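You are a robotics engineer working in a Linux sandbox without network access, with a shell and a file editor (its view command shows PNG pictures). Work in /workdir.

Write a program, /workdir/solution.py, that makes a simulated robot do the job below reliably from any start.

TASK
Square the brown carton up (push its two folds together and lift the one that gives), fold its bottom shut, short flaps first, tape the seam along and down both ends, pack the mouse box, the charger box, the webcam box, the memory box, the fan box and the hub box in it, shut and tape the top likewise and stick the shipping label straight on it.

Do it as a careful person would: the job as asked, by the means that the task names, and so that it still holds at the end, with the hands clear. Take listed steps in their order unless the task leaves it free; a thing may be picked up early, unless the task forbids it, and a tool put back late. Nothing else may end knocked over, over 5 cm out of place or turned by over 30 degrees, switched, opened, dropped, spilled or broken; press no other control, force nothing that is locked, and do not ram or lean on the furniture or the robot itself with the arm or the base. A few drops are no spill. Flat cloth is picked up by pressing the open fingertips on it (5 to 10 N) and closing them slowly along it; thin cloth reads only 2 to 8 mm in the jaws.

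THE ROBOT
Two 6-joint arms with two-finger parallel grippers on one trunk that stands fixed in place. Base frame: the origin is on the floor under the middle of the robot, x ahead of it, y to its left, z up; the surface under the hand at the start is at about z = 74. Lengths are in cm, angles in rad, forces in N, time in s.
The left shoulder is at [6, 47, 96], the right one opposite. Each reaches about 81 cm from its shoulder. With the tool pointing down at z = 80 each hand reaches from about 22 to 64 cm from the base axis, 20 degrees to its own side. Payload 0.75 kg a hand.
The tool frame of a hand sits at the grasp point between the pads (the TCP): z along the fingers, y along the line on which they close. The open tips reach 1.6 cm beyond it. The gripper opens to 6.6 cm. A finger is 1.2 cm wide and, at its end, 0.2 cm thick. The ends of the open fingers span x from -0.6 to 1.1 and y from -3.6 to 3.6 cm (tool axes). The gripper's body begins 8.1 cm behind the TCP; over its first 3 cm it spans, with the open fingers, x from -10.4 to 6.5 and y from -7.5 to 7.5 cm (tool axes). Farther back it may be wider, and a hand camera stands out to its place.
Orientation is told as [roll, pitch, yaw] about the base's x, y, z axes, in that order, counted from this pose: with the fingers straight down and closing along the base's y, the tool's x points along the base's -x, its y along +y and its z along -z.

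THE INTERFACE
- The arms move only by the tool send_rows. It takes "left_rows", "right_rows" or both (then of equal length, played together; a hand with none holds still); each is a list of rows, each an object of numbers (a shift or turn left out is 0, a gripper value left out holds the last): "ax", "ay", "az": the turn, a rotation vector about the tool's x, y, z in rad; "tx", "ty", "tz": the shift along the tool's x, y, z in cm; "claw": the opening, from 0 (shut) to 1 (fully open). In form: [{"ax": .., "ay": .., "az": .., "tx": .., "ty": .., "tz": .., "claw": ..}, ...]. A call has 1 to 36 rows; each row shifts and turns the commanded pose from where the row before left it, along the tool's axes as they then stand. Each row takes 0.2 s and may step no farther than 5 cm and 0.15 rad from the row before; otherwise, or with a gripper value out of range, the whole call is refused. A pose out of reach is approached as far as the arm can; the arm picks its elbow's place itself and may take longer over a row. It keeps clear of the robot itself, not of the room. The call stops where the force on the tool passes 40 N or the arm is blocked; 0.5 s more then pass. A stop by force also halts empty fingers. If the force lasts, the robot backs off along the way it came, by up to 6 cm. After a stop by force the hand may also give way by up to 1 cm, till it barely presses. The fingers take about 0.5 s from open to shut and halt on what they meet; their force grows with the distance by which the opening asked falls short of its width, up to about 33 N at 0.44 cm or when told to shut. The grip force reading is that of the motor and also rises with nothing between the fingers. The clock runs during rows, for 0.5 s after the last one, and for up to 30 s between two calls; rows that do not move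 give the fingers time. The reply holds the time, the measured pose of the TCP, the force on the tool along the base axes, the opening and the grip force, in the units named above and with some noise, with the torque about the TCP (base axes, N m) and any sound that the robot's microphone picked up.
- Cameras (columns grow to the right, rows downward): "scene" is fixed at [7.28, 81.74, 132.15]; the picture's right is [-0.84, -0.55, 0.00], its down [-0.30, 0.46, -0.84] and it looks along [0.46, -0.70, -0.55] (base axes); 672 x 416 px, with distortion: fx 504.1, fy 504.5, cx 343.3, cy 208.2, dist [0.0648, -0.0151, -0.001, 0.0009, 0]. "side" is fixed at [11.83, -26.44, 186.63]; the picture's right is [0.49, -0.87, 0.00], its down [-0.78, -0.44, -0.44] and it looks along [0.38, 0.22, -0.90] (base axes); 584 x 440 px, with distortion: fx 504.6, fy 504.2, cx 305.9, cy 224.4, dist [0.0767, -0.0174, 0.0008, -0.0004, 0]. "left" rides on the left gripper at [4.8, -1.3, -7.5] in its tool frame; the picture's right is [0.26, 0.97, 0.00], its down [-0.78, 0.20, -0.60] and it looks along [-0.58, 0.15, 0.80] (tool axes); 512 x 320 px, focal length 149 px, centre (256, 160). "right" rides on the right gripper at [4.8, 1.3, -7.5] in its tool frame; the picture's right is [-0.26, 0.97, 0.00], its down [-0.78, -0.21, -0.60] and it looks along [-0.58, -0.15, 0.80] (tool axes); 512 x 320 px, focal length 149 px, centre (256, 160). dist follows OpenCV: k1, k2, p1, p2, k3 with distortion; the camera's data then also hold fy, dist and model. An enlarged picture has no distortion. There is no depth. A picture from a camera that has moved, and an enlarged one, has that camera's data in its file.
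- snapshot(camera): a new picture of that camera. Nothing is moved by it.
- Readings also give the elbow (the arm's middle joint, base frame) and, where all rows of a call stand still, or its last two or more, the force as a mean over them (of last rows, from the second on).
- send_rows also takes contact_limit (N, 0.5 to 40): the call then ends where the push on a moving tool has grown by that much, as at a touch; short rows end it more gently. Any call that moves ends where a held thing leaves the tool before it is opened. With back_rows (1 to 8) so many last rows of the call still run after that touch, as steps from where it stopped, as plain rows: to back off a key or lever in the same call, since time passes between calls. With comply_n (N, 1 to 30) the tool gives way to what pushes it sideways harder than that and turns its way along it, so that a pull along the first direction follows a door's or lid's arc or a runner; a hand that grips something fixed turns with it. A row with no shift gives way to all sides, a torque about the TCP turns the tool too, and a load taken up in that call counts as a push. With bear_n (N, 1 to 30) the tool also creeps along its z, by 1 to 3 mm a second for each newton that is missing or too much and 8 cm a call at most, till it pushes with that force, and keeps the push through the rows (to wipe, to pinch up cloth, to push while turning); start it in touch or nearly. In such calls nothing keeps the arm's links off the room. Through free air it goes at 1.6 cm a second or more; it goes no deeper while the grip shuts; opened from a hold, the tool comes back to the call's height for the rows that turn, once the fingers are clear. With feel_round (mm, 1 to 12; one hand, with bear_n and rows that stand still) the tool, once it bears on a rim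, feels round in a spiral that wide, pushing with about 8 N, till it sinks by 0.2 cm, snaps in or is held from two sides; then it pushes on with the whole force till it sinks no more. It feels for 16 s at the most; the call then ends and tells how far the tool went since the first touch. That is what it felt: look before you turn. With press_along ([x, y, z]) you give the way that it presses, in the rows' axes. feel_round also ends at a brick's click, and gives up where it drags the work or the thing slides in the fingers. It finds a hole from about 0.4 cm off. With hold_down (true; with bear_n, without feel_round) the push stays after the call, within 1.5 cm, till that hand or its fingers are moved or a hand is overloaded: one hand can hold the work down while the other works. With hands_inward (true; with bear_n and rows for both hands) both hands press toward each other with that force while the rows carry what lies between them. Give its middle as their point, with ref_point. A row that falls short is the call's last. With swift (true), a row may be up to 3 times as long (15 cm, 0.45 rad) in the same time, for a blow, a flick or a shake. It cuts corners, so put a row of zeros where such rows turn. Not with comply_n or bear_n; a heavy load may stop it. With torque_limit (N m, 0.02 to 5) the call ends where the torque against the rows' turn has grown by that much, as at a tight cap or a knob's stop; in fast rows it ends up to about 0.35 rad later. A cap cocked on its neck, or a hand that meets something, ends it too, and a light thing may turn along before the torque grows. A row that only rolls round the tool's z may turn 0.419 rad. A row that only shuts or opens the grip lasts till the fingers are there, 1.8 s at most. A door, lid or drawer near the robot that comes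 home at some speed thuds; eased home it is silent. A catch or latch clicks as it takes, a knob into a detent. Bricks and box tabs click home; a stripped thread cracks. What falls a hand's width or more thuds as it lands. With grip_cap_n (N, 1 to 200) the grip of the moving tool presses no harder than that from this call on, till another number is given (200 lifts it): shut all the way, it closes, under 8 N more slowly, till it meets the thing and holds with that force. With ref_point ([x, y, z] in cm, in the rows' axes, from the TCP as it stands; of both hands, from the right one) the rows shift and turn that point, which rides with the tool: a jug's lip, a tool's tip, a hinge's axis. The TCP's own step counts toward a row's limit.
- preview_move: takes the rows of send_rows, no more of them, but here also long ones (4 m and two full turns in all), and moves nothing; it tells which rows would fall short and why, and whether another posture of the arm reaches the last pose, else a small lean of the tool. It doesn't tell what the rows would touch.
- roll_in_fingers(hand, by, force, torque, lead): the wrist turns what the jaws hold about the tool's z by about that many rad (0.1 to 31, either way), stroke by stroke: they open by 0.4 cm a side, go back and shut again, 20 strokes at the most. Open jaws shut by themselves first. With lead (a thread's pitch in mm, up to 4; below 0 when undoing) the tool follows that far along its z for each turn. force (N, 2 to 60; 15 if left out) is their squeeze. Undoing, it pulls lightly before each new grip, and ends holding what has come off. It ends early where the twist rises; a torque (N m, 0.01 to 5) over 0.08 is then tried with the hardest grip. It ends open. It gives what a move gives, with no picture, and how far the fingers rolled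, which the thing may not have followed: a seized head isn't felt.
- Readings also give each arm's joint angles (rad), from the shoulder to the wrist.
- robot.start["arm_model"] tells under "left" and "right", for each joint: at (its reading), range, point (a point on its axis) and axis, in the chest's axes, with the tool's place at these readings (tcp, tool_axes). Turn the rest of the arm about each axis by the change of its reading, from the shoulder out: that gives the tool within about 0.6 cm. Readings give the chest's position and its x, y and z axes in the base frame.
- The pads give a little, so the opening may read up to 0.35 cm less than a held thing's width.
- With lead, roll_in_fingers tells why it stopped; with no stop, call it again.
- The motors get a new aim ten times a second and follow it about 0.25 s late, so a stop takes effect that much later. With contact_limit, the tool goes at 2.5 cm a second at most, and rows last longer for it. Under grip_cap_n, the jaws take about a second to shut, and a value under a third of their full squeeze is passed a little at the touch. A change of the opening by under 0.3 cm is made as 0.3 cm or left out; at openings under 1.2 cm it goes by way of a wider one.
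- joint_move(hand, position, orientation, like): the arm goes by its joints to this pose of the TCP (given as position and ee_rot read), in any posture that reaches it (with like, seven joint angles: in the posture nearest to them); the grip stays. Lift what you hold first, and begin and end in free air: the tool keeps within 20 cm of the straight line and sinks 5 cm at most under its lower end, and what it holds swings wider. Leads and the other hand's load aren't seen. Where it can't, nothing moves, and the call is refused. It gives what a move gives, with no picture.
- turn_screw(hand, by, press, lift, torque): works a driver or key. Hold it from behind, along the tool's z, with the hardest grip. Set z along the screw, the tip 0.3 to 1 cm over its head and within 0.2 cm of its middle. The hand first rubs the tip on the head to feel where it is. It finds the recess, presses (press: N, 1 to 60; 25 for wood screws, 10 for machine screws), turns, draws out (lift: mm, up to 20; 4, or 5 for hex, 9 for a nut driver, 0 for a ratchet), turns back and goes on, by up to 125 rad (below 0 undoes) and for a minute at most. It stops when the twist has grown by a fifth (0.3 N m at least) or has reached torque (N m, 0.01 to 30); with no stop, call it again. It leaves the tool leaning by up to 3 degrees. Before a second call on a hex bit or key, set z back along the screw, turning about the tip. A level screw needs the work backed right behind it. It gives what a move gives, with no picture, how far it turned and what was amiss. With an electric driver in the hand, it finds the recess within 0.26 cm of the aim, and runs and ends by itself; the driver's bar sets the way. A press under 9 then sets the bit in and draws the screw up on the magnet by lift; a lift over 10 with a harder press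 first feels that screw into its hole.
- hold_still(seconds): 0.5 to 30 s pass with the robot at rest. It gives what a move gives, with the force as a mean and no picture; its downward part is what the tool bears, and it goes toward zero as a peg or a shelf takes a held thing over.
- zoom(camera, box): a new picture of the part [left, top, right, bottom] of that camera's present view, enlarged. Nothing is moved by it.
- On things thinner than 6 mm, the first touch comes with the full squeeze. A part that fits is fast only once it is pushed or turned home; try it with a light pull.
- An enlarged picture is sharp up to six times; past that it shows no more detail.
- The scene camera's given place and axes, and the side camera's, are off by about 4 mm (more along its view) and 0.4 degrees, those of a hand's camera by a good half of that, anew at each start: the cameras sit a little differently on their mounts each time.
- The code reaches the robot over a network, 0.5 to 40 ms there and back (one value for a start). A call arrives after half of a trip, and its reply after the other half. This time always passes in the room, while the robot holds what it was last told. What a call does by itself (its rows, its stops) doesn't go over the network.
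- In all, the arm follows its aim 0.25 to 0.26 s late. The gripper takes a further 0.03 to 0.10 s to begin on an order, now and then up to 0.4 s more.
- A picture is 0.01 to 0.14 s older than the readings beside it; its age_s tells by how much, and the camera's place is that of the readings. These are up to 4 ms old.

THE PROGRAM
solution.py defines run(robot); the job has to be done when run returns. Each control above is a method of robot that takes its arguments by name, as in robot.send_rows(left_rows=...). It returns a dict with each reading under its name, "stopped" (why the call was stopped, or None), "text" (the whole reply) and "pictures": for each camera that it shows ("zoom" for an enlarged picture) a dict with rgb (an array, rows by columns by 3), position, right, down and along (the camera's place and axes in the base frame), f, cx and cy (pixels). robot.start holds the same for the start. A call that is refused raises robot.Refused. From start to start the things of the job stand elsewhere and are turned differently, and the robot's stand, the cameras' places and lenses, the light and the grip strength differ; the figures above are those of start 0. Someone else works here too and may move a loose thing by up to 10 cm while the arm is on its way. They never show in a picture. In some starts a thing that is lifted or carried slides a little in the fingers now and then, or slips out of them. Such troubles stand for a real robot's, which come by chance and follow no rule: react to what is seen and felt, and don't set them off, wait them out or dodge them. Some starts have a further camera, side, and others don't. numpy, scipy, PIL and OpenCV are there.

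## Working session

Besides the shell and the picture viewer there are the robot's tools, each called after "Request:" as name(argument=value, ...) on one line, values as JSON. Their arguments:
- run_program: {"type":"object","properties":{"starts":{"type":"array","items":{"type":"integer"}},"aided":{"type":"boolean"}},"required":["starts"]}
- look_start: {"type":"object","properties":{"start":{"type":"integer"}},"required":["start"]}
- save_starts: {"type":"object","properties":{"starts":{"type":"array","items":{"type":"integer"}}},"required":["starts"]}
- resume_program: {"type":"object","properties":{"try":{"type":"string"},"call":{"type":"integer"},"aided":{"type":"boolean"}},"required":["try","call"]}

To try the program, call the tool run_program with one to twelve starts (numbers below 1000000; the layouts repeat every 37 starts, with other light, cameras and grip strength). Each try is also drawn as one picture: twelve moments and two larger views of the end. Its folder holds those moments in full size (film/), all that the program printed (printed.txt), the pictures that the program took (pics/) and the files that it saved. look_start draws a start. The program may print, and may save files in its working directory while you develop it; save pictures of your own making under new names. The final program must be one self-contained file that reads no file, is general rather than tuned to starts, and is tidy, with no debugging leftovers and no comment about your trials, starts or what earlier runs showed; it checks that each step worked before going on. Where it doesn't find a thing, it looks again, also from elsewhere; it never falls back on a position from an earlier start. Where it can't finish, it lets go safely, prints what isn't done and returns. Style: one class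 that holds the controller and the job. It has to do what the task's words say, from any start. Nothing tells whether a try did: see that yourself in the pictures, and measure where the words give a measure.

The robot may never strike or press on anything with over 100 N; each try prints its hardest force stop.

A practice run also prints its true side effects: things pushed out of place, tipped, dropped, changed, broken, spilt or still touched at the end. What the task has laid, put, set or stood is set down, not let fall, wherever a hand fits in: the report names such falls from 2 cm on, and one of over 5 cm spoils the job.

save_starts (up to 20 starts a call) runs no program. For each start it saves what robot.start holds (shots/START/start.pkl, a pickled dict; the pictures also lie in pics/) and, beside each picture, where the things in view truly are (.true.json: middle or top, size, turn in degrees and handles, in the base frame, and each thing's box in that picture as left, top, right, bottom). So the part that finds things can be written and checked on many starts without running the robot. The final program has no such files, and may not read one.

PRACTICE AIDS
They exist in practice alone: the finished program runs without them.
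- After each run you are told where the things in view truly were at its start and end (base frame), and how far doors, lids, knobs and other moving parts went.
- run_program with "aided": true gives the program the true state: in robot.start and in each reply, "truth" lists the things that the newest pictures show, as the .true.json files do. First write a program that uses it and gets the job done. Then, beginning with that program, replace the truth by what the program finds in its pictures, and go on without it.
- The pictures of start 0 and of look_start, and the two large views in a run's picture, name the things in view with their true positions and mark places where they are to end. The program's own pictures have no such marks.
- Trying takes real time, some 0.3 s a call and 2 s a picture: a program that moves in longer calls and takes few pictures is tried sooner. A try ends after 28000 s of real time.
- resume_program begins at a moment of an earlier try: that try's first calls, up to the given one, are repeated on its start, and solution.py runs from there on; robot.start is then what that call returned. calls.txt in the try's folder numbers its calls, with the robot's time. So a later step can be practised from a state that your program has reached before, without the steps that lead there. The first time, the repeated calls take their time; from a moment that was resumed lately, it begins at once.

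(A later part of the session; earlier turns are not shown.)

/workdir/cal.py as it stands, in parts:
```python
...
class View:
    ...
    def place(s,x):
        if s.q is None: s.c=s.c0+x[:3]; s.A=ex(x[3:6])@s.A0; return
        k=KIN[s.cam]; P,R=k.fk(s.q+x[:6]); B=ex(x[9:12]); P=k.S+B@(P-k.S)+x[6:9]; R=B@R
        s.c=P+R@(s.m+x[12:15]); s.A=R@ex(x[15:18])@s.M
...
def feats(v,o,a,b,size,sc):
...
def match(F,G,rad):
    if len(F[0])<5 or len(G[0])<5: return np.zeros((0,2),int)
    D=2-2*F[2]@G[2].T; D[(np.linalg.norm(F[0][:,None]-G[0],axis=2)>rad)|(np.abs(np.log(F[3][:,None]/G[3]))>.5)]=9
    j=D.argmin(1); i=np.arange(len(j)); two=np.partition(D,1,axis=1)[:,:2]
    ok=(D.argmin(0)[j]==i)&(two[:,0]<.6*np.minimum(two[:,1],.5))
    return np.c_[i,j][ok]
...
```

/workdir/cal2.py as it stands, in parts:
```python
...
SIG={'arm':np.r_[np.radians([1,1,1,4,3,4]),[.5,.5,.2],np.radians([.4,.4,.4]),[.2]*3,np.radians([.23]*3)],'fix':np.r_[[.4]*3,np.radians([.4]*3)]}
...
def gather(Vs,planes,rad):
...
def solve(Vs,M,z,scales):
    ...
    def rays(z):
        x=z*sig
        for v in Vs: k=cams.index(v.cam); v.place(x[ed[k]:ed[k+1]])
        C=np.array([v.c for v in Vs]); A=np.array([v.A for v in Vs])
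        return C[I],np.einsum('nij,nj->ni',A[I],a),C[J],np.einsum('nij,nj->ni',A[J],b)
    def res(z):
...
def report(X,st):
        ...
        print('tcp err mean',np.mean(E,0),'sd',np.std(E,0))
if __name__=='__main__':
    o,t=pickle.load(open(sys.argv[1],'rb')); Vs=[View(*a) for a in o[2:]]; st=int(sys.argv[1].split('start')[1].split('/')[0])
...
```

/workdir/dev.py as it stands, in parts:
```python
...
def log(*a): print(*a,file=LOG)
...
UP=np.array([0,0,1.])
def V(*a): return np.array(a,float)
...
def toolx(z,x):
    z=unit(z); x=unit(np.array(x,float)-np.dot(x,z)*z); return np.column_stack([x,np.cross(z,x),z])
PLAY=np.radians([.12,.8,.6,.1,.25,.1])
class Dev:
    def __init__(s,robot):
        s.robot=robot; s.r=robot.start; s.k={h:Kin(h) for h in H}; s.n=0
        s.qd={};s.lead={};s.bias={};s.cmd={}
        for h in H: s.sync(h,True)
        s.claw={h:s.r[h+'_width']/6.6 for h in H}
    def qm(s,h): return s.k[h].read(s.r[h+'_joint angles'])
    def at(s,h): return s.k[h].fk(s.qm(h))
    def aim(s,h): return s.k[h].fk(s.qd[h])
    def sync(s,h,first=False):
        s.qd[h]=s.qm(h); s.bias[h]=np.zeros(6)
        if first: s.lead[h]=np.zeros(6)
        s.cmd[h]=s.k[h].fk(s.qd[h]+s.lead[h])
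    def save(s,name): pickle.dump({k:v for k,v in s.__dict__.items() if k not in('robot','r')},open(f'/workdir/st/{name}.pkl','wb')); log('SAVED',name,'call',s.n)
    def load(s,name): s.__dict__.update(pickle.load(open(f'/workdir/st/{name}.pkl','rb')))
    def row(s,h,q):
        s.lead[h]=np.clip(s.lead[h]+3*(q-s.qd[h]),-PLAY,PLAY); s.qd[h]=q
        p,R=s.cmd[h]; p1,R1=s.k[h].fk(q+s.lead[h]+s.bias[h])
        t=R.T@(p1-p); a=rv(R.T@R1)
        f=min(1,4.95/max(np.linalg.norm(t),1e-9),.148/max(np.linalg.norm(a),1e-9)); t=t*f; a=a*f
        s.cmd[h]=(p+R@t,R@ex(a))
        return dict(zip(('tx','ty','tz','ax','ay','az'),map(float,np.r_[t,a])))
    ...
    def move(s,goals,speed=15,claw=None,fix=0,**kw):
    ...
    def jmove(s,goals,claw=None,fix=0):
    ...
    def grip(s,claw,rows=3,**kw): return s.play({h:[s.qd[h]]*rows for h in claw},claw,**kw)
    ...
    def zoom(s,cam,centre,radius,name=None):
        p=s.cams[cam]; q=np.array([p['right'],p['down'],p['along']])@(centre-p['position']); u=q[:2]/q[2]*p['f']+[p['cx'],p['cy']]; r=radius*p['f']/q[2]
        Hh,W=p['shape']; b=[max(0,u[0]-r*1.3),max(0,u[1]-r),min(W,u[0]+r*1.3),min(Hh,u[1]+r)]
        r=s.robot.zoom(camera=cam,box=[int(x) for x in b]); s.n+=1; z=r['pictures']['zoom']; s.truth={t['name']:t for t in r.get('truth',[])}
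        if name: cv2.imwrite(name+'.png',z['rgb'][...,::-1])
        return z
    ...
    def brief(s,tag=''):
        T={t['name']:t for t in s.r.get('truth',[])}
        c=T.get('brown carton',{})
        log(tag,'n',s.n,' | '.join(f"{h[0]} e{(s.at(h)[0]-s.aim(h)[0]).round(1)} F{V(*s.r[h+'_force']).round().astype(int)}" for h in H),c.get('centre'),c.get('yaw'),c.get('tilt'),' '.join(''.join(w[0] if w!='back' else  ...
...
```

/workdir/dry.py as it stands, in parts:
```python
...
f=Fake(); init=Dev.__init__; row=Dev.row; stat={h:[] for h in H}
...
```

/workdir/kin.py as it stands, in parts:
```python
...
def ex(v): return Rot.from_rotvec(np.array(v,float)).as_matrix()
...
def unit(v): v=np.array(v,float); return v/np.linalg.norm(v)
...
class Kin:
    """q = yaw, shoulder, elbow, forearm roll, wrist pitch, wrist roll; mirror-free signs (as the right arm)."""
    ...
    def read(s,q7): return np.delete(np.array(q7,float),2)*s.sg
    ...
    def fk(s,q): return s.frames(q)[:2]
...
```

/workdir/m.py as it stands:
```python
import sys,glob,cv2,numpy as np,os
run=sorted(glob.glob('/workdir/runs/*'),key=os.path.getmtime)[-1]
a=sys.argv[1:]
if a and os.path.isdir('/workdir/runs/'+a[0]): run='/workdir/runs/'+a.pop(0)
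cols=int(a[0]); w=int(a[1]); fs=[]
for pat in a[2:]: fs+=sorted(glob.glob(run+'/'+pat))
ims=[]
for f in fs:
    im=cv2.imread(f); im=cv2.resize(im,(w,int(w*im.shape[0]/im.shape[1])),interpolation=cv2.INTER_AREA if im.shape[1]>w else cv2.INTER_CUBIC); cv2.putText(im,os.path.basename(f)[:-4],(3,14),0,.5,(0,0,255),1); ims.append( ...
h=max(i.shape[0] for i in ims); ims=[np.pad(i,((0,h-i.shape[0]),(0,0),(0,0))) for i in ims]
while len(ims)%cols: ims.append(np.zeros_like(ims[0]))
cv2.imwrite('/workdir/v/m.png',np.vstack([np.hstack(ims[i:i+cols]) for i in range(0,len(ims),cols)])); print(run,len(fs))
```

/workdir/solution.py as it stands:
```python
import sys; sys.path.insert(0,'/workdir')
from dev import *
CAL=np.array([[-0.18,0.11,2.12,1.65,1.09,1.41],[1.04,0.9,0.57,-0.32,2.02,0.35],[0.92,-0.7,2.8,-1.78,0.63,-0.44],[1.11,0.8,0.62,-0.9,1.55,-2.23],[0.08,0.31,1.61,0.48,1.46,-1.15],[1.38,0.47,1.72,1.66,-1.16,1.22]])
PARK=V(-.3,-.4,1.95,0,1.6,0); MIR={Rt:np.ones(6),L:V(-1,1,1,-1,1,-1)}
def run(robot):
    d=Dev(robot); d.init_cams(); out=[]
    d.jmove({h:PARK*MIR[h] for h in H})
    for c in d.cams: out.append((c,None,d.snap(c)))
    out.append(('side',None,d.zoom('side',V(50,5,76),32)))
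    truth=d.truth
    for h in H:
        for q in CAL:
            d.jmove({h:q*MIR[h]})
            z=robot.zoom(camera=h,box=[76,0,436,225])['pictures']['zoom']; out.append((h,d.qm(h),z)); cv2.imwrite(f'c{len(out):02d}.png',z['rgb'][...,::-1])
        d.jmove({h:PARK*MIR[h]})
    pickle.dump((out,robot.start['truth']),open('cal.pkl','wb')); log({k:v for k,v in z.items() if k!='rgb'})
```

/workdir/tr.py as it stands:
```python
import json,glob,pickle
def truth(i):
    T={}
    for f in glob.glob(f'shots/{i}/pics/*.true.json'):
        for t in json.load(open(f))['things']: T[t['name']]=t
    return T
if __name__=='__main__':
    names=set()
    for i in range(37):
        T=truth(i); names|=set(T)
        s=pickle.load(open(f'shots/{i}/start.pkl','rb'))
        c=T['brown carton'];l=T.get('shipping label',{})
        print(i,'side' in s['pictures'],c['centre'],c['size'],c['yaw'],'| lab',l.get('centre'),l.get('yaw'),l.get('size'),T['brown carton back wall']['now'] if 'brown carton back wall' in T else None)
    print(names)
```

```bash
cd /workdir; cat > cal3.py <<'EOF'
from cal2 import *
from scipy.sparse import coo_matrix
from scipy.sparse.csgraph import connected_components
def tracks(Vs,planes,rad,tol):
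    """observations (view, ray x, ray y, size, plane) and their point numbers"""
    O=[];E=[];n=0
    for k,pl in enumerate(planes):
        F=[feats(v,*pl) for v in Vs]; o=n+np.cumsum([0]+[len(f[0]) for f in F]); n=o[-1]
        O+=[np.c_[np.full(len(f[0]),i),f[1],f[3],np.full(len(f[0]),k)] for i,f in enumerate(F)]
        for i,j in itertools.combinations(range(len(Vs)),2):
            m=match(F[i],F[j],rad); d,f=[np.c_[F[a][1][b],np.ones(len(b))]@Vs[a].A.T for a,b in((i,m[:,0]),(j,m[:,1]))]
            d/=np.linalg.norm(d,axis=1)[:,None]; f/=np.linalg.norm(f,axis=1)[:,None]
            B=Vs[j].c-Vs[i].c; n1,n2=np.cross(B,d),np.cross(B,f); r=(n1*f).sum(1)/np.sqrt((n1*n1).sum(1)+(n2*n2).sum(1))
            E.append((m+[o[i],o[j]])[abs(r)<tol])
    O=np.vstack(O); E=np.vstack(E); lab=connected_components(coo_matrix((np.ones(len(E)),E.T),(n,n)),directed=False)[1]
    g=np.bincount(lab)[lab]>=3; return O[g],np.unique(lab[g],return_inverse=True)[1]
def ba(Vs,O,K,X,nt=.05,nr=.001,extra=None,its=8):
    cams=sorted(X); sig=[SIG['arm' if c in KIN else 'fix'] for c in cams]; ed=np.cumsum([0]+[len(s) for s in sig]); nv=len(Vs)
    sig=np.concatenate(sig+[[nt]*3+[nr]*3]*nv); z=np.r_[np.concatenate([X[c] for c in cams]),np.zeros(6*nv)]/sig; I=O[:,0].astype(int); N=K.max()+1
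    def poses(z):
        x=z*sig
        for i,v in enumerate(Vs): k=cams.index(v.cam); v.place(x[ed[k]:ed[k+1]]); e=x[ed[-1]+6*i:][:6]; v.c=v.c+e[:3]; v.A=ex(e[3:])@v.A
        return np.array([v.c for v in Vs]),np.array([v.A for v in Vs])
    ray=np.c_[O[:,1:3],I*0+1]; ray/=np.linalg.norm(ray,axis=1)[:,None]; w=np.ones(len(O)); s0=.0006+.0001*O[:,3]
    def acc(a): out=np.zeros((N,)+a.shape[1:]); np.add.at(out,K,a); return out
    for it in range(its):
        G=[poses(z+1e-3*e) for e in np.eye(len(z))] if it%4==0 else None; C,A=poses(z)
        if G: G=np.array([np.c_[c-C,Rot.from_matrix(a@A.transpose(0,2,1)).as_rotvec()].ravel()/1e-3 for c,a in G]).T; T=G
        d=np.einsum('nij,nj->ni',A[I],ray); Pj=np.eye(3)-d[:,:,None]*d[:,None]
        for k in range(3):
            W=Pj*w[:,None,None]; Hp=acc(W)+1e-9*np.eye(3); P=np.linalg.solve(Hp,acc(W@C[I][...,None]))[...,0]
            D=P[K]-C[I]; dist=np.linalg.norm(D,axis=1); r=(Pj@D[...,None])[...,0]; e=np.linalg.norm(r,axis=1)/dist
            w=1/(s0*dist)**2/(1+(e/s0/2)**2)**2
        W=Pj*w[:,None,None]; Hi=np.linalg.inv(acc(W)+1e-3*np.eye(3))
        Jc=np.concatenate([np.broadcast_to(-np.eye(3),(len(O),3,3)),np.cross(np.eye(3)[None],D[:,None])],2)   # d(point in ray frame)/d(pose)
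        WJ=W@Jc; Hcp=np.zeros((N,nv,3,6)); np.add.at(Hcp,(K,I),WJ); Hcp=Hcp.transpose(0,2,1,3).reshape(N,3,-1)
        Hc=-Hcp.reshape(3*N,-1).T@(Hi@Hcp).reshape(3*N,-1); g=np.zeros((nv,6)); np.add.at(g,I,(r[:,None]@WJ)[:,0]); g=g.ravel()-((Hi@acc(W@r[...,None]))*Hcp).sum((0,1))
        B=np.zeros((nv,6,6)); np.add.at(B,I,Jc.transpose(0,2,1)@WJ)
        for i in range(nv): Hc[6*i:6*i+6,6*i:6*i+6]+=B[i]
        if extra:
            a,b=extra(P,-Hi@Hcp,Hi); Hc+=a.T@a; g+=a.T@b
        Hz=T.T@Hc@T+np.eye(len(z)); z=z-np.linalg.solve(Hz,T.T@g+z)
    poses(z); x=z*sig; print('obs',len(O),'pts',N,'med',np.median(e),'nuis',np.abs(x[ed[-1]:].reshape(-1,6)).mean(0)*[1,1,1,57,57,57],'sd',np.degrees(np.sqrt(np.diag(np.linalg.inv(Hz)))*sig)[:6])
    return {c:x[ed[k]:ed[k+1]] for k,c in enumerate(cams)},P,np.sqrt(Hi[:,2,2])
def heights(P,sd,t):
    for a in t:
        if a['name'].endswith('box') or 'label' in a['name']:
            q=(P-a['centre'])@Rz(np.radians(a['yaw'])); g=(abs(q[:,0])<a['size'][0]/2)&(abs(q[:,1])<a['size'][1]/2)&(abs(q[:,2]-a['size'][2]/2)<1.5)&(sd<.3)
            if g.any(): print('  ',a['name'],g.sum(),'%.2f'%np.median(q[g,2]-a['size'][2]/2),end='')
    print()
if __name__=='__main__':
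    o,t=pickle.load(open(sys.argv[1],'rb')); Vs=[View(*a) for a in o[2:]]; st=int(sys.argv[1].split('start')[1].split('/')[0])
    lean=.5236; up=np.array([np.sin(lean),0,np.cos(lean)]); t0=time.time()
    planes=[(np.array([70,35,74.])+up*36,np.array([0,-1.,0]),-up,(70,38),9),(np.array([75,60,76.]),np.array([0,-1.,0]),np.array([-1.,0,0]),(120,55),7)]
    M=gather(Vs,planes,10); z,X,r,P=solve(Vs,M,None,[.08,.04,.02,.01,.005,.003]); report(X,st)
    O,K=tracks(Vs,planes,5,.005)
    for nt,nr in((.001,.00001),(.03,.0005),(.1,.002)):
        Y,P,sd=ba(Vs,O,K,X,nt,nr); report(Y,st); heights(P,sd,t)
    print(time.time()-t0)
EOF
python cal3.py runs/032_start4/cal.pkl; python cal3.py runs/032_start11/cal.pkl
```

```text
left [-0.41 -0.38  0.12  4.15  1.4   0.89] [ 0.2  -0.23 -0.14] [ 0.32  0.34 -0.07] [-0.22 -0.22  0.03] [-0.36 -0.3   0.04]
right [-1.34  0.01 -0.01  4.64 -0.42 -1.4 ] [0.06 0.19 0.03] [ 0.31  0.08 -0.21] [0.1  0.4  0.14] [ 0.04 -0.42 -0.05]
side [-0.17  0.02  0.41  0.01 -0.04  0.36] [] [] [] []
tcp err mean [ 0.05  0.55 -0.1 ] sd [0.15 0.11 0.06]
obs 5175 pts 1091 med 0.0011011760734317639 nuis [0. 0. 0. 0. 0. 0.] sd [0.44 0.03 0.01 0.01 0.   0.23]
left [-0.35 -0.39  0.22  4.16  1.45  0.76] [ 0.21 -0.35 -0.25] [ 0.62  0.16 -0.06] [-0.06 -0.38 -0.18] [-0.52 -0.36  0.06]
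right [-1.44  0.21 -0.1   4.66 -0.47 -1.49] [-0.01  0.25  0.01] [ 0.43  0.21 -0.23] [0.43 0.56 0.1 ] [ 0.24 -0.63 -0.04]
side [-0.13  0.07  0.94 -0.01  0.05  0.37] [] [] [] []
tcp err mean [ 0.07  0.54 -0.27] sd [0.18 0.1  0.05]
   mouse box 13 -0.30   charger box 2 -0.16   webcam box 33 -0.36   memory box 26 -0.38   fan box 48 -0.30   hub box 18 -0.41
obs 5175 pts 1091 med 0.0008224945344390588 nuis [0.03 0.03 0.04 0.06 0.04 0.04] sd [0.44 0.07 0.05 0.02 0.02 0.23]
left [-0.74 -0.14 -0.    4.06  1.47  0.71] [ 0.11 -0.16 -0.09] [ 0.55 -0.16 -0.12] [-0.51 -0.02  0.3 ] [ 0.   -0.34  0.02]
right [-1.25 -0.06 -0.04  4.62 -0.44 -1.35] [-0.09  0.07  0.14] [ 0.34  0.11 -0.2 ] [-0.25  0.23  0.37] [-0.11 -0.28 -0.04]
side [-0.01  0.06 -0.22 -0.05  0.02  0.41] [] [] [] []
tcp err mean [-0.14  0.4   0.03] sd [0.08 0.06 0.05]
   mouse box 14 -0.09   charger box 3 -0.03   webcam box 40 -0.01   memory box 29 -0.08   fan box 51 0.03   hub box 20 -0.03
obs 5175 pts 1091 med 0.0007671548787659809 nuis [0.06 0.06 0.04 0.09 0.08 0.1 ] sd [0.44 0.17 0.15 0.07 0.06 0.24]
left [-0.84 -0.34  0.09  4.04  1.46  0.73] [ 0.05 -0.26 -0.01] [ 0.5  -0.21 -0.13] [-0.67  0.08  0.42] [ 0.1  -0.27  0.01]
right [-1.2  -0.28  0.15  4.63 -0.42 -1.34] [-0.11  0.12  0.16] [ 0.28 -0.03 -0.19] [-0.27  0.15  0.4 ] [-0.18 -0.32 -0.03]
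side [ 0.03  0.09 -0.63 -0.11  0.02  0.39] [] [] [] []
tcp err mean [-0.26  0.23  0.27] sd [0.08 0.04 0.05]
   mouse box 14 0.26   charger box 3 0.24   webcam box 42 0.35   memory box 29 0.30   fan box 53 0.40   hub box 20 0.33
10.774810552597046
left [ 1.21 -1.   -0.41 -3.79  1.8  -0.18] [0.04 0.19 0.02] [-0.07  0.2   0.19] [-0.09  0.03  0.12] [-0.03  0.45 -0.  ]
right [-0.57 -1.32  0.58  1.43 -0.26 -2.98] [ 0.06 -0.15 -0.07] [-0.19 -0.   -0.09] [ 0.11  0.17 -0.03] [ 0.18  0.2  -0.03]
side [-0.07 -0.03  0.19 -0.19 -0.08 -0.15] [] [] [] []
tcp err mean [-0.18 -0.15  0.74] sd [0.1  0.12 0.15]
obs 2953 pts 654 med 0.0011869912033120721 nuis [0. 0. 0. 0. 0. 0.] sd [0.44 0.04 0.01 0.01 0.   0.23]
left [ 1.23 -1.22 -0.25 -3.76  1.79 -0.22] [0.08 0.14 0.08] [-0.09  0.26  0.2 ] [-0.37  0.    0.25] [-0.1   0.71 -0.01]
right [-0.74 -1.32  0.64  1.35 -0.26 -3.27] [ 0.03  0.05 -0.01] [-0.04  0.01 -0.12] [0.09 0.13 0.03] [ 0.28  0.18 -0.02]
side [-0.07 -0.13 -0.27 -0.2  -0.21 -0.09] [] [] [] []
tcp err mean [-0.17 -0.15  0.87] sd [0.11 0.12 0.17]
   charger box 1 0.13   webcam box 13 0.43   memory box 18 0.61   fan box 45 0.79   hub box 7 0.62
obs 2953 pts 654 med 0.0009139291014948237 nuis [0.03 0.02 0.03 0.06 0.02 0.04] sd [0.44 0.07 0.05 0.03 0.02 0.23]
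left [ 1.1  -0.9  -0.4  -3.89  1.89 -0.25] [0.2  0.27 0.09] [-0.18  0.35  0.18] [-0.07  0.03  0.08] [ 0.02  0.38 -0.01]
right [-0.46 -1.09  0.5   1.42 -0.25 -3.01] [ 0.08 -0.31 -0.06] [-0.    0.06 -0.07] [0.12 0.18 0.07] [ 0.14  0.16 -0.02]
side [-0.18  0.02 -0.1  -0.23 -0.14 -0.13] [] [] [] []
tcp err mean [-0.12 -0.15  0.69] sd [0.07 0.11 0.13]
   charger box 1 0.39   webcam box 14 0.45   memory box 17 0.46   fan box 48 0.57   hub box 7 0.40
obs 2953 pts 654 med 0.0007691639667536226 nuis [0.05 0.05 0.05 0.13 0.07 0.09] sd [0.44 0.18 0.15 0.08 0.06 0.25]
left [ 1.08 -0.61 -0.48 -3.91  1.92 -0.35] [0.06 0.4  0.1 ] [-0.1   0.08  0.17] [-0.11  0.04  0.22] [ 0.05  0.23 -0.  ]
right [-0.25 -0.81  0.26  1.47 -0.24 -2.76] [-0.04 -0.15  0.04] [ 0.04 -0.03 -0.04] [-0.08  0.06  0.31] [-0.1   0.11 -0.02]
side [-0.01 -0.16 -0.55 -0.09 -0.07 -0.07] [] [] [] []
tcp err mean [-0.24 -0.03  0.66] sd [0.08 0.08 0.1 ]
   charger box 1 0.51   webcam box 14 0.58   memory box 15 0.69   fan box 46 0.70   hub box 7 0.67
7.286807537078857
```

```bash
cd /workdir; cat >> kin.py <<'EOF'
class CKin(Kin):
    """calibrated: x = joint offsets, base shift, base turn, camera shift, camera turn"""
    def __init__(s,side,x): Kin.__init__(s,side); s.x=np.array(x); s.B=ex(s.x[9:12]); s.nom=Kin(side)
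    def frames(s,q):
        P,R,ax,pt=s.nom.frames(q+s.x[:6]); f=lambda X:s.S+(X-s.S)@s.B.T+s.x[6:9]
        return f(P),s.B@R,ax@s.B.T,f(pt)
    def ik(s,p,R,ref=None):
        q=s.nom.ik(s.S+s.B.T@(p-s.S-s.x[6:9]),s.B.T@R,None if ref is None else ref+s.x[:6])
        return None if q is None else q-s.x[:6]
EOF
python - <<'EOF'
s=open('/workdir/kin.py').read()
i=s.index("if __name__"); j=s.index("class CKin")
open('/workdir/kin.py','w').write(s[:i]+s[j:])
s=open('/workdir/dev.py').read()
s=s.replace("s.cmd[h]=s.k[h].fk(s.qd[h]+s.lead[h])","s.cmd[h]=NOM[h].fk(s.qd[h]+s.lead[h])").replace("p1,R1=s.k[h].fk(q+s.lead[h]+s.bias[h])","p1,R1=NOM[h].fk(q+s.lead[h]+s.bias[h])")
s=s.replace("class Dev:","NOM={h:Kin(h) for h in H}\nclass Dev:\n    def calib(s,st): X=pickle.load(open(f'/workdir/st/X{st}.pkl','rb')); s.k={h:CKin(h,X[h]) for h in H}")
open('/workdir/dev.py','w').write(s)
EOF
cat > mkx.py <<'EOF'
from cal3 import *
for st,sh in((4,[.14,-.4,-.03]),(11,[.12,.15,-.55])):
    o,t=pickle.load(open(f'runs/032_start{st}/cal.pkl','rb')); Vs=[View(*a) for a in o[2:]]
    lean=.5236; up=np.array([np.sin(lean),0,np.cos(lean)])
    planes=[(np.array([70,35,74.])+up*36,np.array([0,-1.,0]),-up,(70,38),9),(np.array([75,60,76.]),np.array([0,-1.,0]),np.array([-1.,0,0]),(120,55),7)]
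    M=gather(Vs,planes,10); z,X,r,P=solve(Vs,M,None,[.08,.04,.02,.01,.005,.003]); O,K=tracks(Vs,planes,5,.005); X,P,sd=ba(Vs,O,K,X,.03,.0005)
    for h in KIN: X[h][6:9]+=sh
    report(X,st); pickle.dump(X,open(f'st/X{st}.pkl','wb'))
EOF
python mkx.py; cat dry.py; cat runs/028_start4/solution.py; cat runs/023_start11/solution.py
```

```text
obs 5175 pts 1091 med 0.0008224945344390588 nuis [0.03 0.03 0.04 0.06 0.04 0.04] sd [0.44 0.07 0.05 0.02 0.02 0.23]
left [-0.74 -0.14 -0.    4.06  1.47  0.71] [ 0.25 -0.56 -0.12] [ 0.55 -0.16 -0.12] [-0.51 -0.02  0.3 ] [ 0.   -0.34  0.02]
right [-1.25 -0.06 -0.04  4.62 -0.44 -1.35] [ 0.05 -0.33  0.11] [ 0.34  0.11 -0.2 ] [-0.25  0.23  0.37] [-0.11 -0.28 -0.04]
side [-0.01  0.06 -0.22 -0.05  0.02  0.41] [] [] [] []
tcp err mean [-0.  0. -0.] sd [0.08 0.06 0.05]
obs 2953 pts 654 med 0.0009139291014948237 nuis [0.03 0.02 0.03 0.06 0.02 0.04] sd [0.44 0.07 0.05 0.03 0.02 0.23]
left [ 1.1  -0.9  -0.4  -3.89  1.89 -0.25] [ 0.32  0.42 -0.46] [-0.18  0.35  0.18] [-0.07  0.03  0.08] [ 0.02  0.38 -0.01]
right [-0.46 -1.09  0.5   1.42 -0.25 -3.01] [ 0.2  -0.16 -0.61] [-0.    0.06 -0.07] [0.12 0.18 0.07] [ 0.14  0.16 -0.02]
side [-0.18  0.02 -0.1  -0.23 -0.14 -0.13] [] [] [] []
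tcp err mean [0.   0.   0.14] sd [0.07 0.11 0.13]
"""dry run of solution.py on an ideal robot: python3 dry.py START [state]"""
import sys,os,pickle,runpy,numpy as np
sys.path.insert(0,'/workdir'); os.makedirs('/tmp/dry',exist_ok=True); os.chdir('/tmp/dry')
import dev
from dev import *
from tr import truth
n=sys.argv[1]; dev.DRY.append(1)
class Fake:
    dry=True
    class Refused(Exception): pass
    def __init__(s):
        s.start=pickle.load(open(f'/workdir/shots/{n}/start.pkl','rb')); os.chdir('/workdir'); s.start['truth']=list(truth(n).values()); os.chdir('/tmp/dry')
    def rep(s):
        r=dict(s.start); d=s.d
        for h in H: r[h+'_joint angles']=np.insert(d.qd[h]*d.k[h].sg,2,0)
        r['pictures']=dict(r['pictures'],zoom=r['pictures']['scene']); return r
    def __getattr__(s,k): return lambda **kw: s.rep()
f=Fake(); init=Dev.__init__; row=Dev.row; stat={h:[] for h in H}
def i2(s,r): f.d=s; init(s,r)
def r2(s,h,q):
    if np.abs(q-s.qd[h]).max()>.45: print('JUMP',s.n,h,q-s.qd[h])
    stat[h].append(q); return row(s,h,q)
Dev.__init__=i2; Dev.row=r2; Dev.save=lambda s,n:None
runpy.run_path('/workdir/solution.py')['run'](f)
for h in H:
    if stat[h]: print(h,'min',np.min(stat[h],0),'max',np.max(stat[h],0))
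import sys; sys.path.insert(0,'/workdir')
from dev import *
def run(robot):
    d=Dev(robot); d.load('f')
    for h in H: d.bias[h]*=0
    yaw=np.radians(-95); u=V(np.cos(yaw),np.sin(yaw),0); v=np.cross(UP,u); c=V(45.3,.9,82.1)+.55*u
    def pic(tag): d.zoom('scene',d.c,19,tag); d.brief(tag)
    def hold(c,u,roll,back=0):
        v=np.cross(UP,u); A=ex(u*roll); b=.5
        z=v*np.cos(b)-u*np.sin(b); R=tool(z,UP*S)
        return c+A@(8*UP-11.8*v-back*z+.5*u),A@R
    S=-1
    p,R=d.aim(L); d.c=c
    d.move({L:[(p+2*UP,R),(p+2*UP-6*v,R)],Rt:[(d.aim(Rt)[0]+4*u,d.aim(Rt)[1])]*2})
    d.move({h:(d.aim(h)[0]+16*UP,d.aim(h)[1]) for h in H}); d.brief('up')
    d.move({L:(c-34*u-15*v+12*UP,d.aim(L)[1])})
    d.jmove({Rt:hold(c+12*UP,u,0,6)},claw={Rt:.7}); log(d.qd[Rt])
    d.move({Rt:hold(c,u,0,6)}); d.move({Rt:hold(c,u,0)},8,fix=.2); pic('a')
    d.grip({Rt:0},5); pic('b')
    yaw2=np.radians(-105); u2=V(np.cos(yaw2),np.sin(yaw2),0); c2=V(41,-12,87.2)
    d.move({Rt:hold(c+5*UP,u,0)},8); pic('c')
    d.move({Rt:[hold(c+10*UP,u,-.5),hold(c2+4*UP,u2,-np.pi/2)]},10); d.c=c2+3*UP; pic('d')
    d.move({Rt:hold(c2,u2,-np.pi/2)},4); pic('e'); d.c2=c2; d.u=u2; d.save('s0')
    d.grip({Rt:.7},4)
    d.move({Rt:hold(c2,u2,-np.pi/2,8)},6); pic('f');  d.save('s1'); log([(t['name'][13:],t.get('centre'),t.get('pivot')) for t in d.r['truth'] if 'carton' in t['name']])
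import sys; sys.path.insert(0,'/workdir')
from dev import *
def run(robot):
    d=Dev(robot); d.init_cams()
    g=[t for t in robot.start['truth'] if t['name']=='red tape gun'][0]; c=V(*g['centre']); G=Rz(np.radians(g['yaw']))
    P=V(-9.3,-1.7,0); Rg=G@Ry(-.35)@R0
    q=d.k[Rt].ik(c+G@P+10*UP,Rg); log(q)
    d.jmove({Rt:q,L:(V(20,20,90),R0)},claw={Rt:.8},fix=.2)
    d.move({Rt:(c+G@P,Rg)},8,fix=.2)
    d.grip({Rt:0},6,grip_cap_n=15)
    tip=V(14.8,-5,-2.9)
    d.move({Rt:[(c+G@(tip+Ry(np.radians(a))@(P-tip)-V(a/8,0,0)),Rg) for a in (15,30,45,60,75,85)]},8)
    p=d.aim(Rt)[0]+6*UP
    d.move({Rt:[(p,Rg),(p,Ry(.2)@Rg)]},8); d.grip({Rt:0},4); d.grip({Rt:0},4,grip_cap_n=200); d.fix([Rt])
    def gun():
        t=d.truth.get('red tape gun')
        if not t: return c,np.eye(3)
        return gun_true(t,d.at(Rt)[1][:,1])
    d.zoom('scene',p-10*UP,17,'a'); cg,Gw=gun(); p,R=d.at(Rt)
    if not hasattr(robot,"dry"): d.Gt=R.T@Gw; d.rt=R.T@(cg+Gw@ROLLER-p)
    else: d.Gt=Ry(-np.pi/2); d.rt=V(0,-3.3,23.5)
    log(d.Gt,d.rt)
    m=V(1,0,0)
    def pose(r,al): R=gunR(m,al)@d.Gt.T; return r-R@d.rt,R
    def tr(tag):
        p,R=d.at(Rt); r=p+R@d.rt
        hzoom(d,L,V(36,-18,79),8,tag); cg,Gw=gun()
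        log(tag,d.n,'read',r,'err',r-(d.aim(Rt)[0]+d.aim(Rt)[1]@d.rt),'true',cg+Gw@ROLLER,'rot',np.degrees(rv(R.T@Gw@d.Gt.T)).round(),V(*d.r['right_force']).round(),V(*d.r['right_torque']),d.r['right_width'])
    d.jmove({Rt:pose(V(30,-18,82),.2)},fix=.2)
    d.jmove({L:lookpose(L,V(33,5,90),V(36,-18,60))})
    tr('b'); d.save('g0')
    for z in (77,76,75.5,75,74.5):
        d.move({Rt:pose(V(30,-18,z),.2)},3); tr('c%g'%(80-z))
    for i in range(1,4):
        d.move({Rt:pose(V(30,-18,74.5)+m*4*i,.2)},4); tr('e%d'%i)
    d.save('g1')
    d.move({Rt:pose(V(30,-18,79)+m*12,.2)},4); tr('f0')
    d.move({Rt:pose(V(30,-18,79)+m*12,-.4)},4); tr('f1')
    d.move({Rt:pose(V(30,-18,79)+m*12,-.8)},4); tr('f2')
```

```bash
cd /workdir; cat > solution.py <<'EOF'
import sys; sys.path.insert(0,'/workdir')
from dev import *
def run(robot):
    d=Dev(robot); d.load('s1'); d.calib(4)
    for h in H: d.bias[h]*=0
    yaw=np.radians(-108); u=V(np.cos(yaw),np.sin(yaw),0); v=np.cross(UP,u); c=V(41.75,-7.65,91.8); S={L:-1,Rt:1}
    def pic(tag): d.zoom('scene',c,20,tag); d.brief(tag)
    def pose(h,a,r=5,out=0,up=0):
        o=S[h]*u; a=np.radians(a); t=.3+.5*max(0,1-a/1.8)
        z=unit(-UP*np.cos(t)-o*np.sin(t)+v*.12*(h==L)); R=toolx(z,-o*np.cos(.6)+v*np.sin(.6)*K[h])
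        tip=c+o*(10.9+out)+r*(UP*np.cos(a)-o*np.sin(a))+.5*(o*np.cos(a)+UP*np.sin(a))+up*UP
        return tip-1.5*z,R
    K={L:-1,Rt:-1}
    d.jmove({Rt:pose(Rt,0,out=3,up=10),L:pose(L,0,out=3,up=10)},claw={L:0,Rt:0}); log(d.qd)
    d.move({h:pose(h,0,out=2) for h in H},fix=.2); pic('a')
    for a in (20,45,70,90):
        d.move({h:pose(h,a) for h in H},6); pic('b%d'%a)
    d.move({h:pose(h,30) for h in H},6); pic('c')
    d.move({h:[pose(h,a) for a in (60,90,115,135)] for h in H},6); pic('d')
    d.grip({L:0,Rt:0},20); d.brief('held')
    d.move({h:[pose(h,a) for a in (110,80,50)] for h in H},6); pic('e')
    d.grip({L:0,Rt:0},20); d.brief('later'); d.save('t0')
EOF
sed -i 's/^Dev.__init__=i2/Dev.__init__=i2/' dry.py; python dry.py 4; cat /tmp/dry/log.txt | head -3
```

```text
left min [-0.83 -0.47  0.83 -0.91  0.16 -1.45] max [-0.46  0.79  2.65  0.89  1.32 -0.74]
right min [ 0.44 -0.22  1.33  0.1   0.69 -0.8 ] max [0.75 0.31 2.17 0.87 1.24 1.91]
{'left': array([-0.52,  0.48,  1.02, -0.84,  1.32, -0.95]), 'right': array([ 0.44, -0.22,  1.96,  0.64,  0.96,  1.25])}
a n 124 l e[0. 0. 0.] F[0 0 0] | r e[0. 0. 0.] F[0 0 1] [44.5, 1.3, 74.2] -91.0 0 kbf=0 ktf=0 kw=178 fbf=0 lbf=0 ltf=0 lw=2
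b20 n 126 l e[0. 0. 0.] F[0 0 0] | r e[0. 0. 0.] F[0 0 1] [44.5, 1.3, 74.2] -91.0 0 kbf=0 ktf=0 kw=178 fbf=0 lbf=0 ltf=0 lw=2
```

Request:
resume_program(try="028_start4", call=121, aided=true)

```text
start 4: the program ran to its end; ended at 327 s after 21 calls; force stops 0; side effects: parcel left bottom is still touched; parcel back bottom is still touched; picture: runs/033_start4/film.png
truly, at the start (base frame, cm): brown carton middle [44.5, 1.3, 74.2], turned -91.0 degrees; mouse box middle [33.2, 18.3, 75.9], turned -71.0 degrees; brown carton inside top [40.0, 1.3, 82.3], turned -91.0 degrees; charger box middle [42.4, 34.0, 75.7], turned -69.0 degrees; webcam box middle [63.4, 16.1, 76.3], turned -46.0 degrees; memory box middle [45.3, 21.3, 75.0], turned 156.0 degrees; fan box middle [65.4, -11.1, 75.2], turned 79.0 degrees; hub box middle [55.2, 27.7, 75.2], turned -3.0 degrees; shipping label middle [64.2, -56.7, 81.5], turned -97.0 degrees; brown carton back bottom flap middle [35.2, -14.6, 75.1], turned to 0.0 degrees (shut 90.0, open 0.0); brown carton back wall middle [44.3, -14.7, 75.1], turned to 178.0 degrees (shut 90.0, open 0.0); brown carton front bottom flap middle [35.3, 1.4, 74.2], turned to 0.0 degrees (shut 90.0, open 0.0); brown carton left bottom flap middle [35.8, 4.4, 74.8], turned to 0.0 degrees (shut 90.0, open 0.0); brown carton left wall middle [44.5, 4.3, 74.8], turned to 2.0 degrees (shut 90.0, open 0.0); brown carton back top flap middle [53.4, -14.8, 75.1], turned to 0.0 degrees (shut 90.0, open 0.0); brown carton left top flap middle [53.3, 4.2, 74.8], turned to 0.0 degrees (shut 90.0, open 0.0)
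truly, at the end (base frame, cm): brown carton middle [36.3, -10.5, 87.3], turned -38.0 degrees; mouse box middle [32.8, 18.7, 75.9], turned -70.0 degrees; brown carton inside top [41.4, -4.2, 91.9], turned -38.0 degrees; charger box middle [42.4, 34.0, 75.7], turned -69.0 degrees; webcam box middle [63.4, 16.2, 76.3], turned -47.0 degrees; memory box middle [45.3, 21.3, 75.0], turned 156.0 degrees; fan box middle [65.4, -11.1, 75.2], turned 79.0 degrees; hub box middle [55.2, 27.7, 75.2], turned -3.0 degrees; shipping label middle [64.2, -56.7, 81.5], turned -97.0 degrees; brown carton front bottom flap middle [36.4, -10.6, 96.4], turned to 1.0 degrees (shut 90.0, open 0.0); brown carton left bottom flap middle [35.7, -2.3, 96.2], turned to 0.8 degrees (shut 90.0, open 0.0); brown carton back bottom flap middle [52.3, -7.7, 96.4], turned to 0.1 degrees (shut 90.0, open 0.0); brown carton left wall middle [35.6, -2.1, 87.5], turned to 47.7 degrees (shut 90.0, open 0.0); brown carton right bottom flap middle [53.0, -16.1, 95.9], turned to 1.1 degrees (shut 90.0, open 0.0); brown carton back wall middle [52.3, -7.5, 87.3], turned to 132.3 degrees (shut 90.0, open 0.0); brown carton right wall middle [53.0, -16.0, 87.1], turned to 47.7 degrees (shut 90.0, open 0.0)
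truly, parts that move: brown carton back bottom flap turns from 90 (shut) to 0 (open) degrees: 0 at the start, -2.2 to 2.4 on the way, 0.1 at the end; brown carton back wall turns from 90 (shut) to 0 (open) degrees: 178 at the start, 92.9 to 178 on the way, 132.3 at the end; brown carton front bottom flap turns from 90 (shut) to 0 (open) degrees: 0 at the start, -1.5 to 1 on the way, 1 at the end; brown carton left bottom flap turns from 90 (shut) to 0 (open) degrees: 0 at the start, 0 to 5.4 on the way, 0.8 at the end; brown carton left wall turns from 90 (shut) to 0 (open) degrees: 2 at the start, 2 to 87.1 on the way, 47.7 at the end; brown carton back top flap turns from 90 (shut) to 0 (open) degrees: 0 at the start, 0 to 0.6 on the way, 0.6 at the end; brown carton left top flap turns from 90 (shut) to 0 (open) degrees: 0 at the start, 0 to 0.7 on the way, 0.7 at the end; brown carton right wall turns from 90 (shut) to 0 (open) degrees: 86 at the start, 24.2 to 87.1 on the way, 47.7 at the end
```

```bash
cd /workdir; ./lg; python m.py 4 450 a.png 'b*.png' c.png d.png e.png
```

```text
{'left': array([-0.52,  0.48,  1.02, -0.84,  1.32, -0.95]), 'right': array([ 0.44, -0.22,  1.96,  0.64,  0.96,  1.25])}
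a n 126 l e[ 0.1 -0.1 -0.1] F[ 0  2 -4] | r e[0.2 0.  0.1] F[-2 -2  0] [34.3, -4.3, 87.1] -108.0 90 kbf=-1 kw=96 fbf=0 lbf=1 lw=84 rbf=0 rw=84
b20 n 128 l e[0.3 0.1 1.1] F[-7  7 -2] | r e[ 0.2 -0.1  0.1] F[-5 -4 -2] [35.1, -4.2, 87.1] -85.0 90 kbf=-1 kw=123 fbf=-2 lbf=5 lw=57 rbf=5 rw=57
b45 n 130 l e[0.3 0.  1.1] F[-8  7 -2] | r e[ 0.1 -0.1  0.1] F[-5 -6  0] [34.7, -3.3, 87.1] -72.0 90 kbf=-1 kw=141 fbf=-2 lbf=4 lw=39 rbf=4 rw=39
b70 n 132 l e[ 0.4 -0.1  1.5] F[-8  8 -2] | r e[ 0.2 -0.1  0.1] F[-5 -4 -1] [34.8, -2.6, 87.1] -66.0 90 kbf=-1 kw=151 fbf=-1 lbf=2 lw=29 rbf=2 rw=29
b90 n 134 l e[ 0.6 -0.1  1.5] F[-8 10 -2] | r e[0.3 0.1 0.2] F[-5 -5 -1] [35.6, -2.8, 87.1] -63.0 90 kbf=-2 kw=156 fbf=-1 lbf=2 lw=24 rbf=3 rw=24
c n 136 l e[ 0.2 -0.2 -0. ] F[ 9 -7  1] | r e[ 0.1 -0.  -0.3] F[6 4 0] [34.1, -9.7, 87.7] -53.0 93 kbf=-1 kw=127 fbf=-0 lbf=1 lw=53 rbf=1 rw=53
d n 138 l e[ 0.1 -0.2  0.3] F[  9 -10   2] | r e[0.9 0.9 2.1] F[ 2  5 23] [36.0, -8.4, 87.1] -37.0 90 kbf=-0 kw=149 fbf=-0 lbf=2 lw=31 rbf=1 rw=31
held n 139 l e[ 0.2 -0.1  0.4] F[ 7 -7  0] | r e[0.8 0.8 2.1] F[ 1  3 24] [36.0, -8.4, 87.1] -37.0 90 kbf=-0 kw=148 fbf=-0 lbf=2 lw=32 rbf=1 rw=32
e n 141 l e[ 0.1 -0.2 -0. ] F[ 9 -7  2] | r e[ 0.   0.  -0.4] F[5 5 1] [36.3, -10.6, 87.3] -38.0 89 kbf=0 kw=132 fbf=1 lbf=1 lw=48 rbf=1 rw=48
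later n 142 l e[ 0.1 -0.1  0. ] F[ 6 -5  0] | r e[ 0.1 -0.  -0.3] F[4 4 0] [36.3, -10.5, 87.3] -38.0 89 kbf=0 kw=132 fbf=1 lbf=1 lw=48 rbf=1 rw=48
SAVED t0 call 142
/workdir/runs/033_start4 8
```

View /workdir/v/m.png

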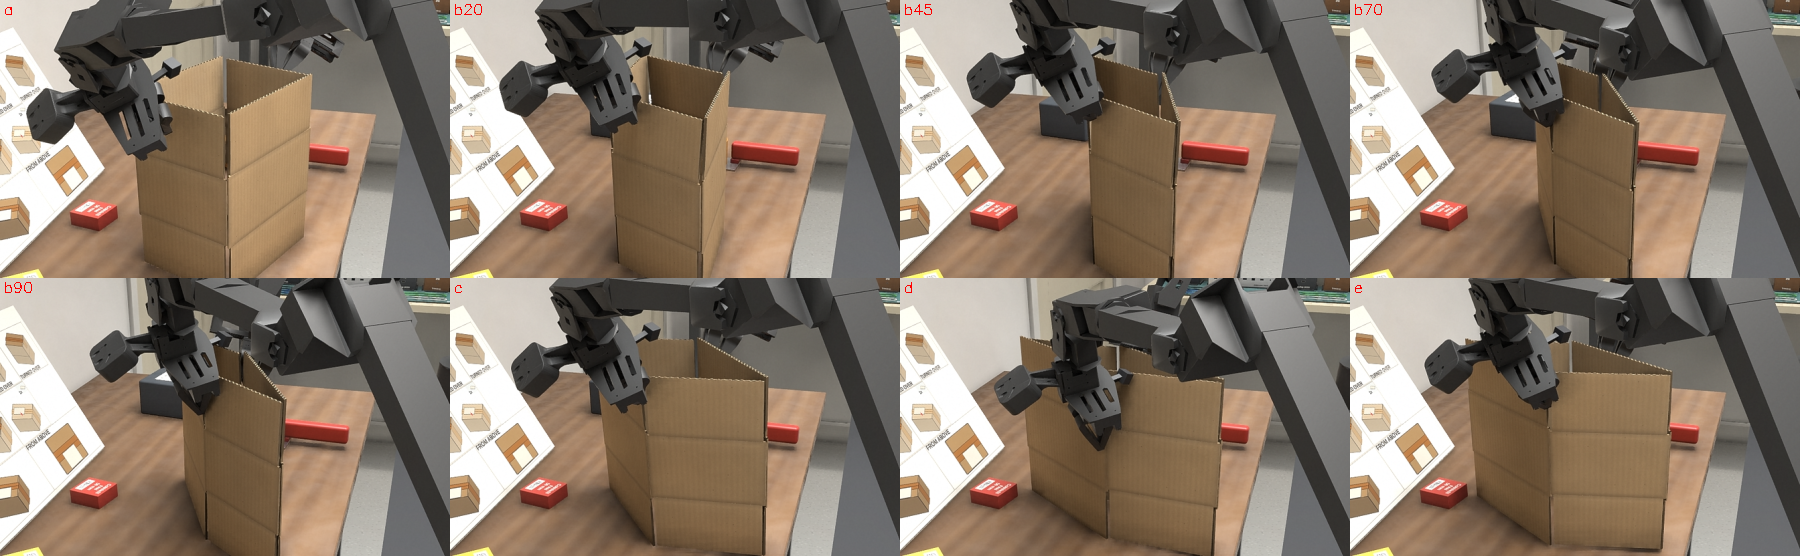

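```bash
cd /workdir; python - <<'EOF'
s=open('solution.py').read()
i=s.index("    d.move({h:pose(h,0,out=2)")
s=s[:i]+'''    d.move({h:pose(h,0,out=2) for h in H},fix=.2); d.zoom('side',c,20,'a'); d.brief('a'); d.save('t0')
    for k,out in enumerate((1,.5,0,-.4,-.8,-1.2,-1.6)):
        d.move({h:pose(h,0,out=out) for h in H},6); d.zoom('side',c,20,'b%d'%k); d.brief(out)
'''
open('solution.py','w').write(s)
EOF
```

```text
(no output)
```

Request:
resume_program(try="028_start4", call=121, aided=true)

```text
start 4: the program ran to its end; ended at 312 s after 19 calls; force stops 0; side effects: parcel left bottom is still touched; parcel right bottom is still touched; picture: runs/034_start4/film.png
truly, at the start (base frame, cm): brown carton middle [44.5, 1.3, 74.2], turned -91.0 degrees; mouse box middle [33.2, 18.3, 75.9], turned -71.0 degrees; brown carton inside top [40.0, 1.3, 82.3], turned -91.0 degrees; charger box middle [42.4, 34.0, 75.7], turned -69.0 degrees; webcam box middle [63.4, 16.1, 76.3], turned -46.0 degrees; memory box middle [45.3, 21.3, 75.0], turned 156.0 degrees; fan box middle [65.4, -11.1, 75.2], turned 79.0 degrees; hub box middle [55.2, 27.7, 75.2], turned -3.0 degrees; shipping label middle [64.2, -56.7, 81.5], turned -97.0 degrees; brown carton back bottom flap middle [35.2, -14.6, 75.1], turned to 0.0 degrees (shut 90.0, open 0.0); brown carton back wall middle [44.3, -14.7, 75.1], turned to 178.0 degrees (shut 90.0, open 0.0); brown carton front bottom flap middle [35.3, 1.4, 74.2], turned to 0.0 degrees (shut 90.0, open 0.0); brown carton left bottom flap middle [35.8, 4.4, 74.8], turned to 0.0 degrees (shut 90.0, open 0.0); brown carton left wall middle [44.5, 4.3, 74.8], turned to 2.0 degrees (shut 90.0, open 0.0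); brown carton back top flap middle [53.4, -14.8, 75.1], turned to 0.0 degrees (shut 90.0, open 0.0); brown carton left top flap middle [53.3, 4.2, 74.8], turned to 0.0 degrees (shut 90.0, open 0.0)
truly, at the end (base frame, cm): brown carton middle [33.9, -3.6, 87.1], turned -87.0 degrees; mouse box middle [32.8, 18.7, 75.9], turned -70.0 degrees; brown carton inside top [42.1, -3.2, 91.6], turned -87.0 degrees; charger box middle [42.4, 34.0, 75.7], turned -69.0 degrees; webcam box middle [63.4, 16.2, 76.3], turned -47.0 degrees; memory box middle [45.3, 21.3, 75.0], turned 156.0 degrees; fan box middle [65.4, -11.1, 75.2], turned 79.0 degrees; hub box middle [55.2, 27.7, 75.2], turned -3.0 degrees; shipping label middle [64.2, -56.7, 81.5], turned -97.0 degrees; brown carton right bottom flap middle [41.9, -18.2, 95.9], turned to 4.7 degrees (shut 90.0, open 0.0); brown carton left bottom flap middle [40.5, 3.5, 95.9], turned to 5.3 degrees (shut 90.0, open 0.0); brown carton right wall middle [41.8, -18.5, 87.1], turned to 59.0 degrees (shut 90.0, open 0.0); brown carton back bottom flap middle [48.6, -11.0, 96.3], turned to -1.2 degrees (shut 90.0, open 0.0); brown carton left wall middle [40.7, 3.8, 87.1], turned to 59.0 degrees (shut 90.0, open 0.0); brown carton front bottom flap middle [33.9, -3.6, 96.3], turned to -0.6 degrees (shut 90.0, open 0.0); brown carton back wall middle [48.5, -11.0, 87.1], turned to 121.0 degrees (shut 90.0, open 0.0)
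truly, parts that move: brown carton back bottom flap turns from 90 (shut) to 0 (open) degrees: 0 at the start, -1.3 to 0 on the way, -1.2 at the end; brown carton back wall turns from 90 (shut) to 0 (open) degrees: 178 at the start, 96.1 to 178 on the way, 121 at the end; brown carton front bottom flap turns from 90 (shut) to 0 (open) degrees: 0 at the start, -0.6 to 0.3 on the way, -0.6 at the end; brown carton left bottom flap turns from 90 (shut) to 0 (open) degrees: 0 at the start, 0 to 6.1 on the way, 5.3 at the end; brown carton left wall turns from 90 (shut) to 0 (open) degrees: 2 at the start, 2 to 83.9 on the way, 59 at the end; brown carton back top flap turns from 90 (shut) to 0 (open) degrees: 0 at the start, 0 to 0 on the way, 0 at the end; brown carton left top flap turns from 90 (shut) to 0 (open) degrees: 0 at the start, 0 to 0.7 on the way, 0.7 at the end; brown carton right bottom flap turns from 90 (shut) to 0 (open) degrees: 0.1 at the start, 0.1 to 5 on the way, 4.7 at the end
```

```bash
cd /workdir; ./lg; python m.py 4 450 a.png 'b*.png'
```

```text
{'left': array([-0.52,  0.48,  1.02, -0.84,  1.32, -0.95]), 'right': array([ 0.44, -0.22,  1.96,  0.64,  0.96,  1.25])}
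a n 126 l e[ 0.1 -0.1 -0.1] F[ 0  2 -4] | r e[0.2 0.  0.1] F[-2 -2  0] [34.3, -4.3, 87.1] -108.0 90 kbf=-1 kw=96 fbf=0 lbf=1 lw=84 rbf=0 rw=84
SAVED t0 call 126
1 n 128 l e[ 0.1 -0.1  0.4] F[-5  4 -2] | r e[ 0.2 -0.1  0. ] F[-4 -3 -1] [34.3, -4.3, 87.1] -108.0 90 kbf=-1 kw=96 fbf=0 lbf=1 lw=84 rbf=0 rw=84
0.5 n 130 l e[0.3 0.  0.8] F[-7  5  0] | r e[0.2 0.  0.2] F[-5 -4  0] [34.2, -4.4, 87.1] -108.0 90 kbf=-1 kw=96 fbf=0 lbf=1 lw=84 rbf=0 rw=84
0 n 132 l e[0.5 0.1 0.9] F[-7  6 -2] | r e[ 0.2 -0.1  0.1] F[-5 -4  0] [34.3, -4.4, 87.1] -108.0 90 kbf=-1 kw=96 fbf=0 lbf=3 lw=84 rbf=4 rw=84
-0.4 n 134 l e[0.4 0.2 1. ] F[-7  7 -1] | r e[ 0.2 -0.1  0.1] F[-5 -4  0] [35.1, -4.6, 87.1] -103.0 90 kbf=-1 kw=102 fbf=0 lbf=6 lw=78 rbf=5 rw=78
-0.8 n 136 l e[0.4 0.2 1. ] F[-6  5  0] | r e[ 0.2 -0.   0.2] F[-4 -4  0] [34.4, -4.1, 87.1] -95.0 90 kbf=-1 kw=111 fbf=0 lbf=6 lw=69 rbf=5 rw=69
-1.2 n 138 l e[0.4 0.2 0.9] F[-6  6 -1] | r e[ 0.2 -0.1  0.1] F[-4 -5  0] [34.2, -3.8, 87.1] -91.0 90 kbf=-1 kw=116 fbf=-0 lbf=6 lw=64 rbf=5 rw=64
-1.6 n 140 l e[0.4 0.1 0.9] F[-6  6  0] | r e[ 0.2 -0.1  0.1] F[-4 -5 -2] [33.9, -3.6, 87.1] -87.0 90 kbf=-1 kw=121 fbf=-1 lbf=5 lw=59 rbf=5 rw=59
/workdir/runs/034_start4 8
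```

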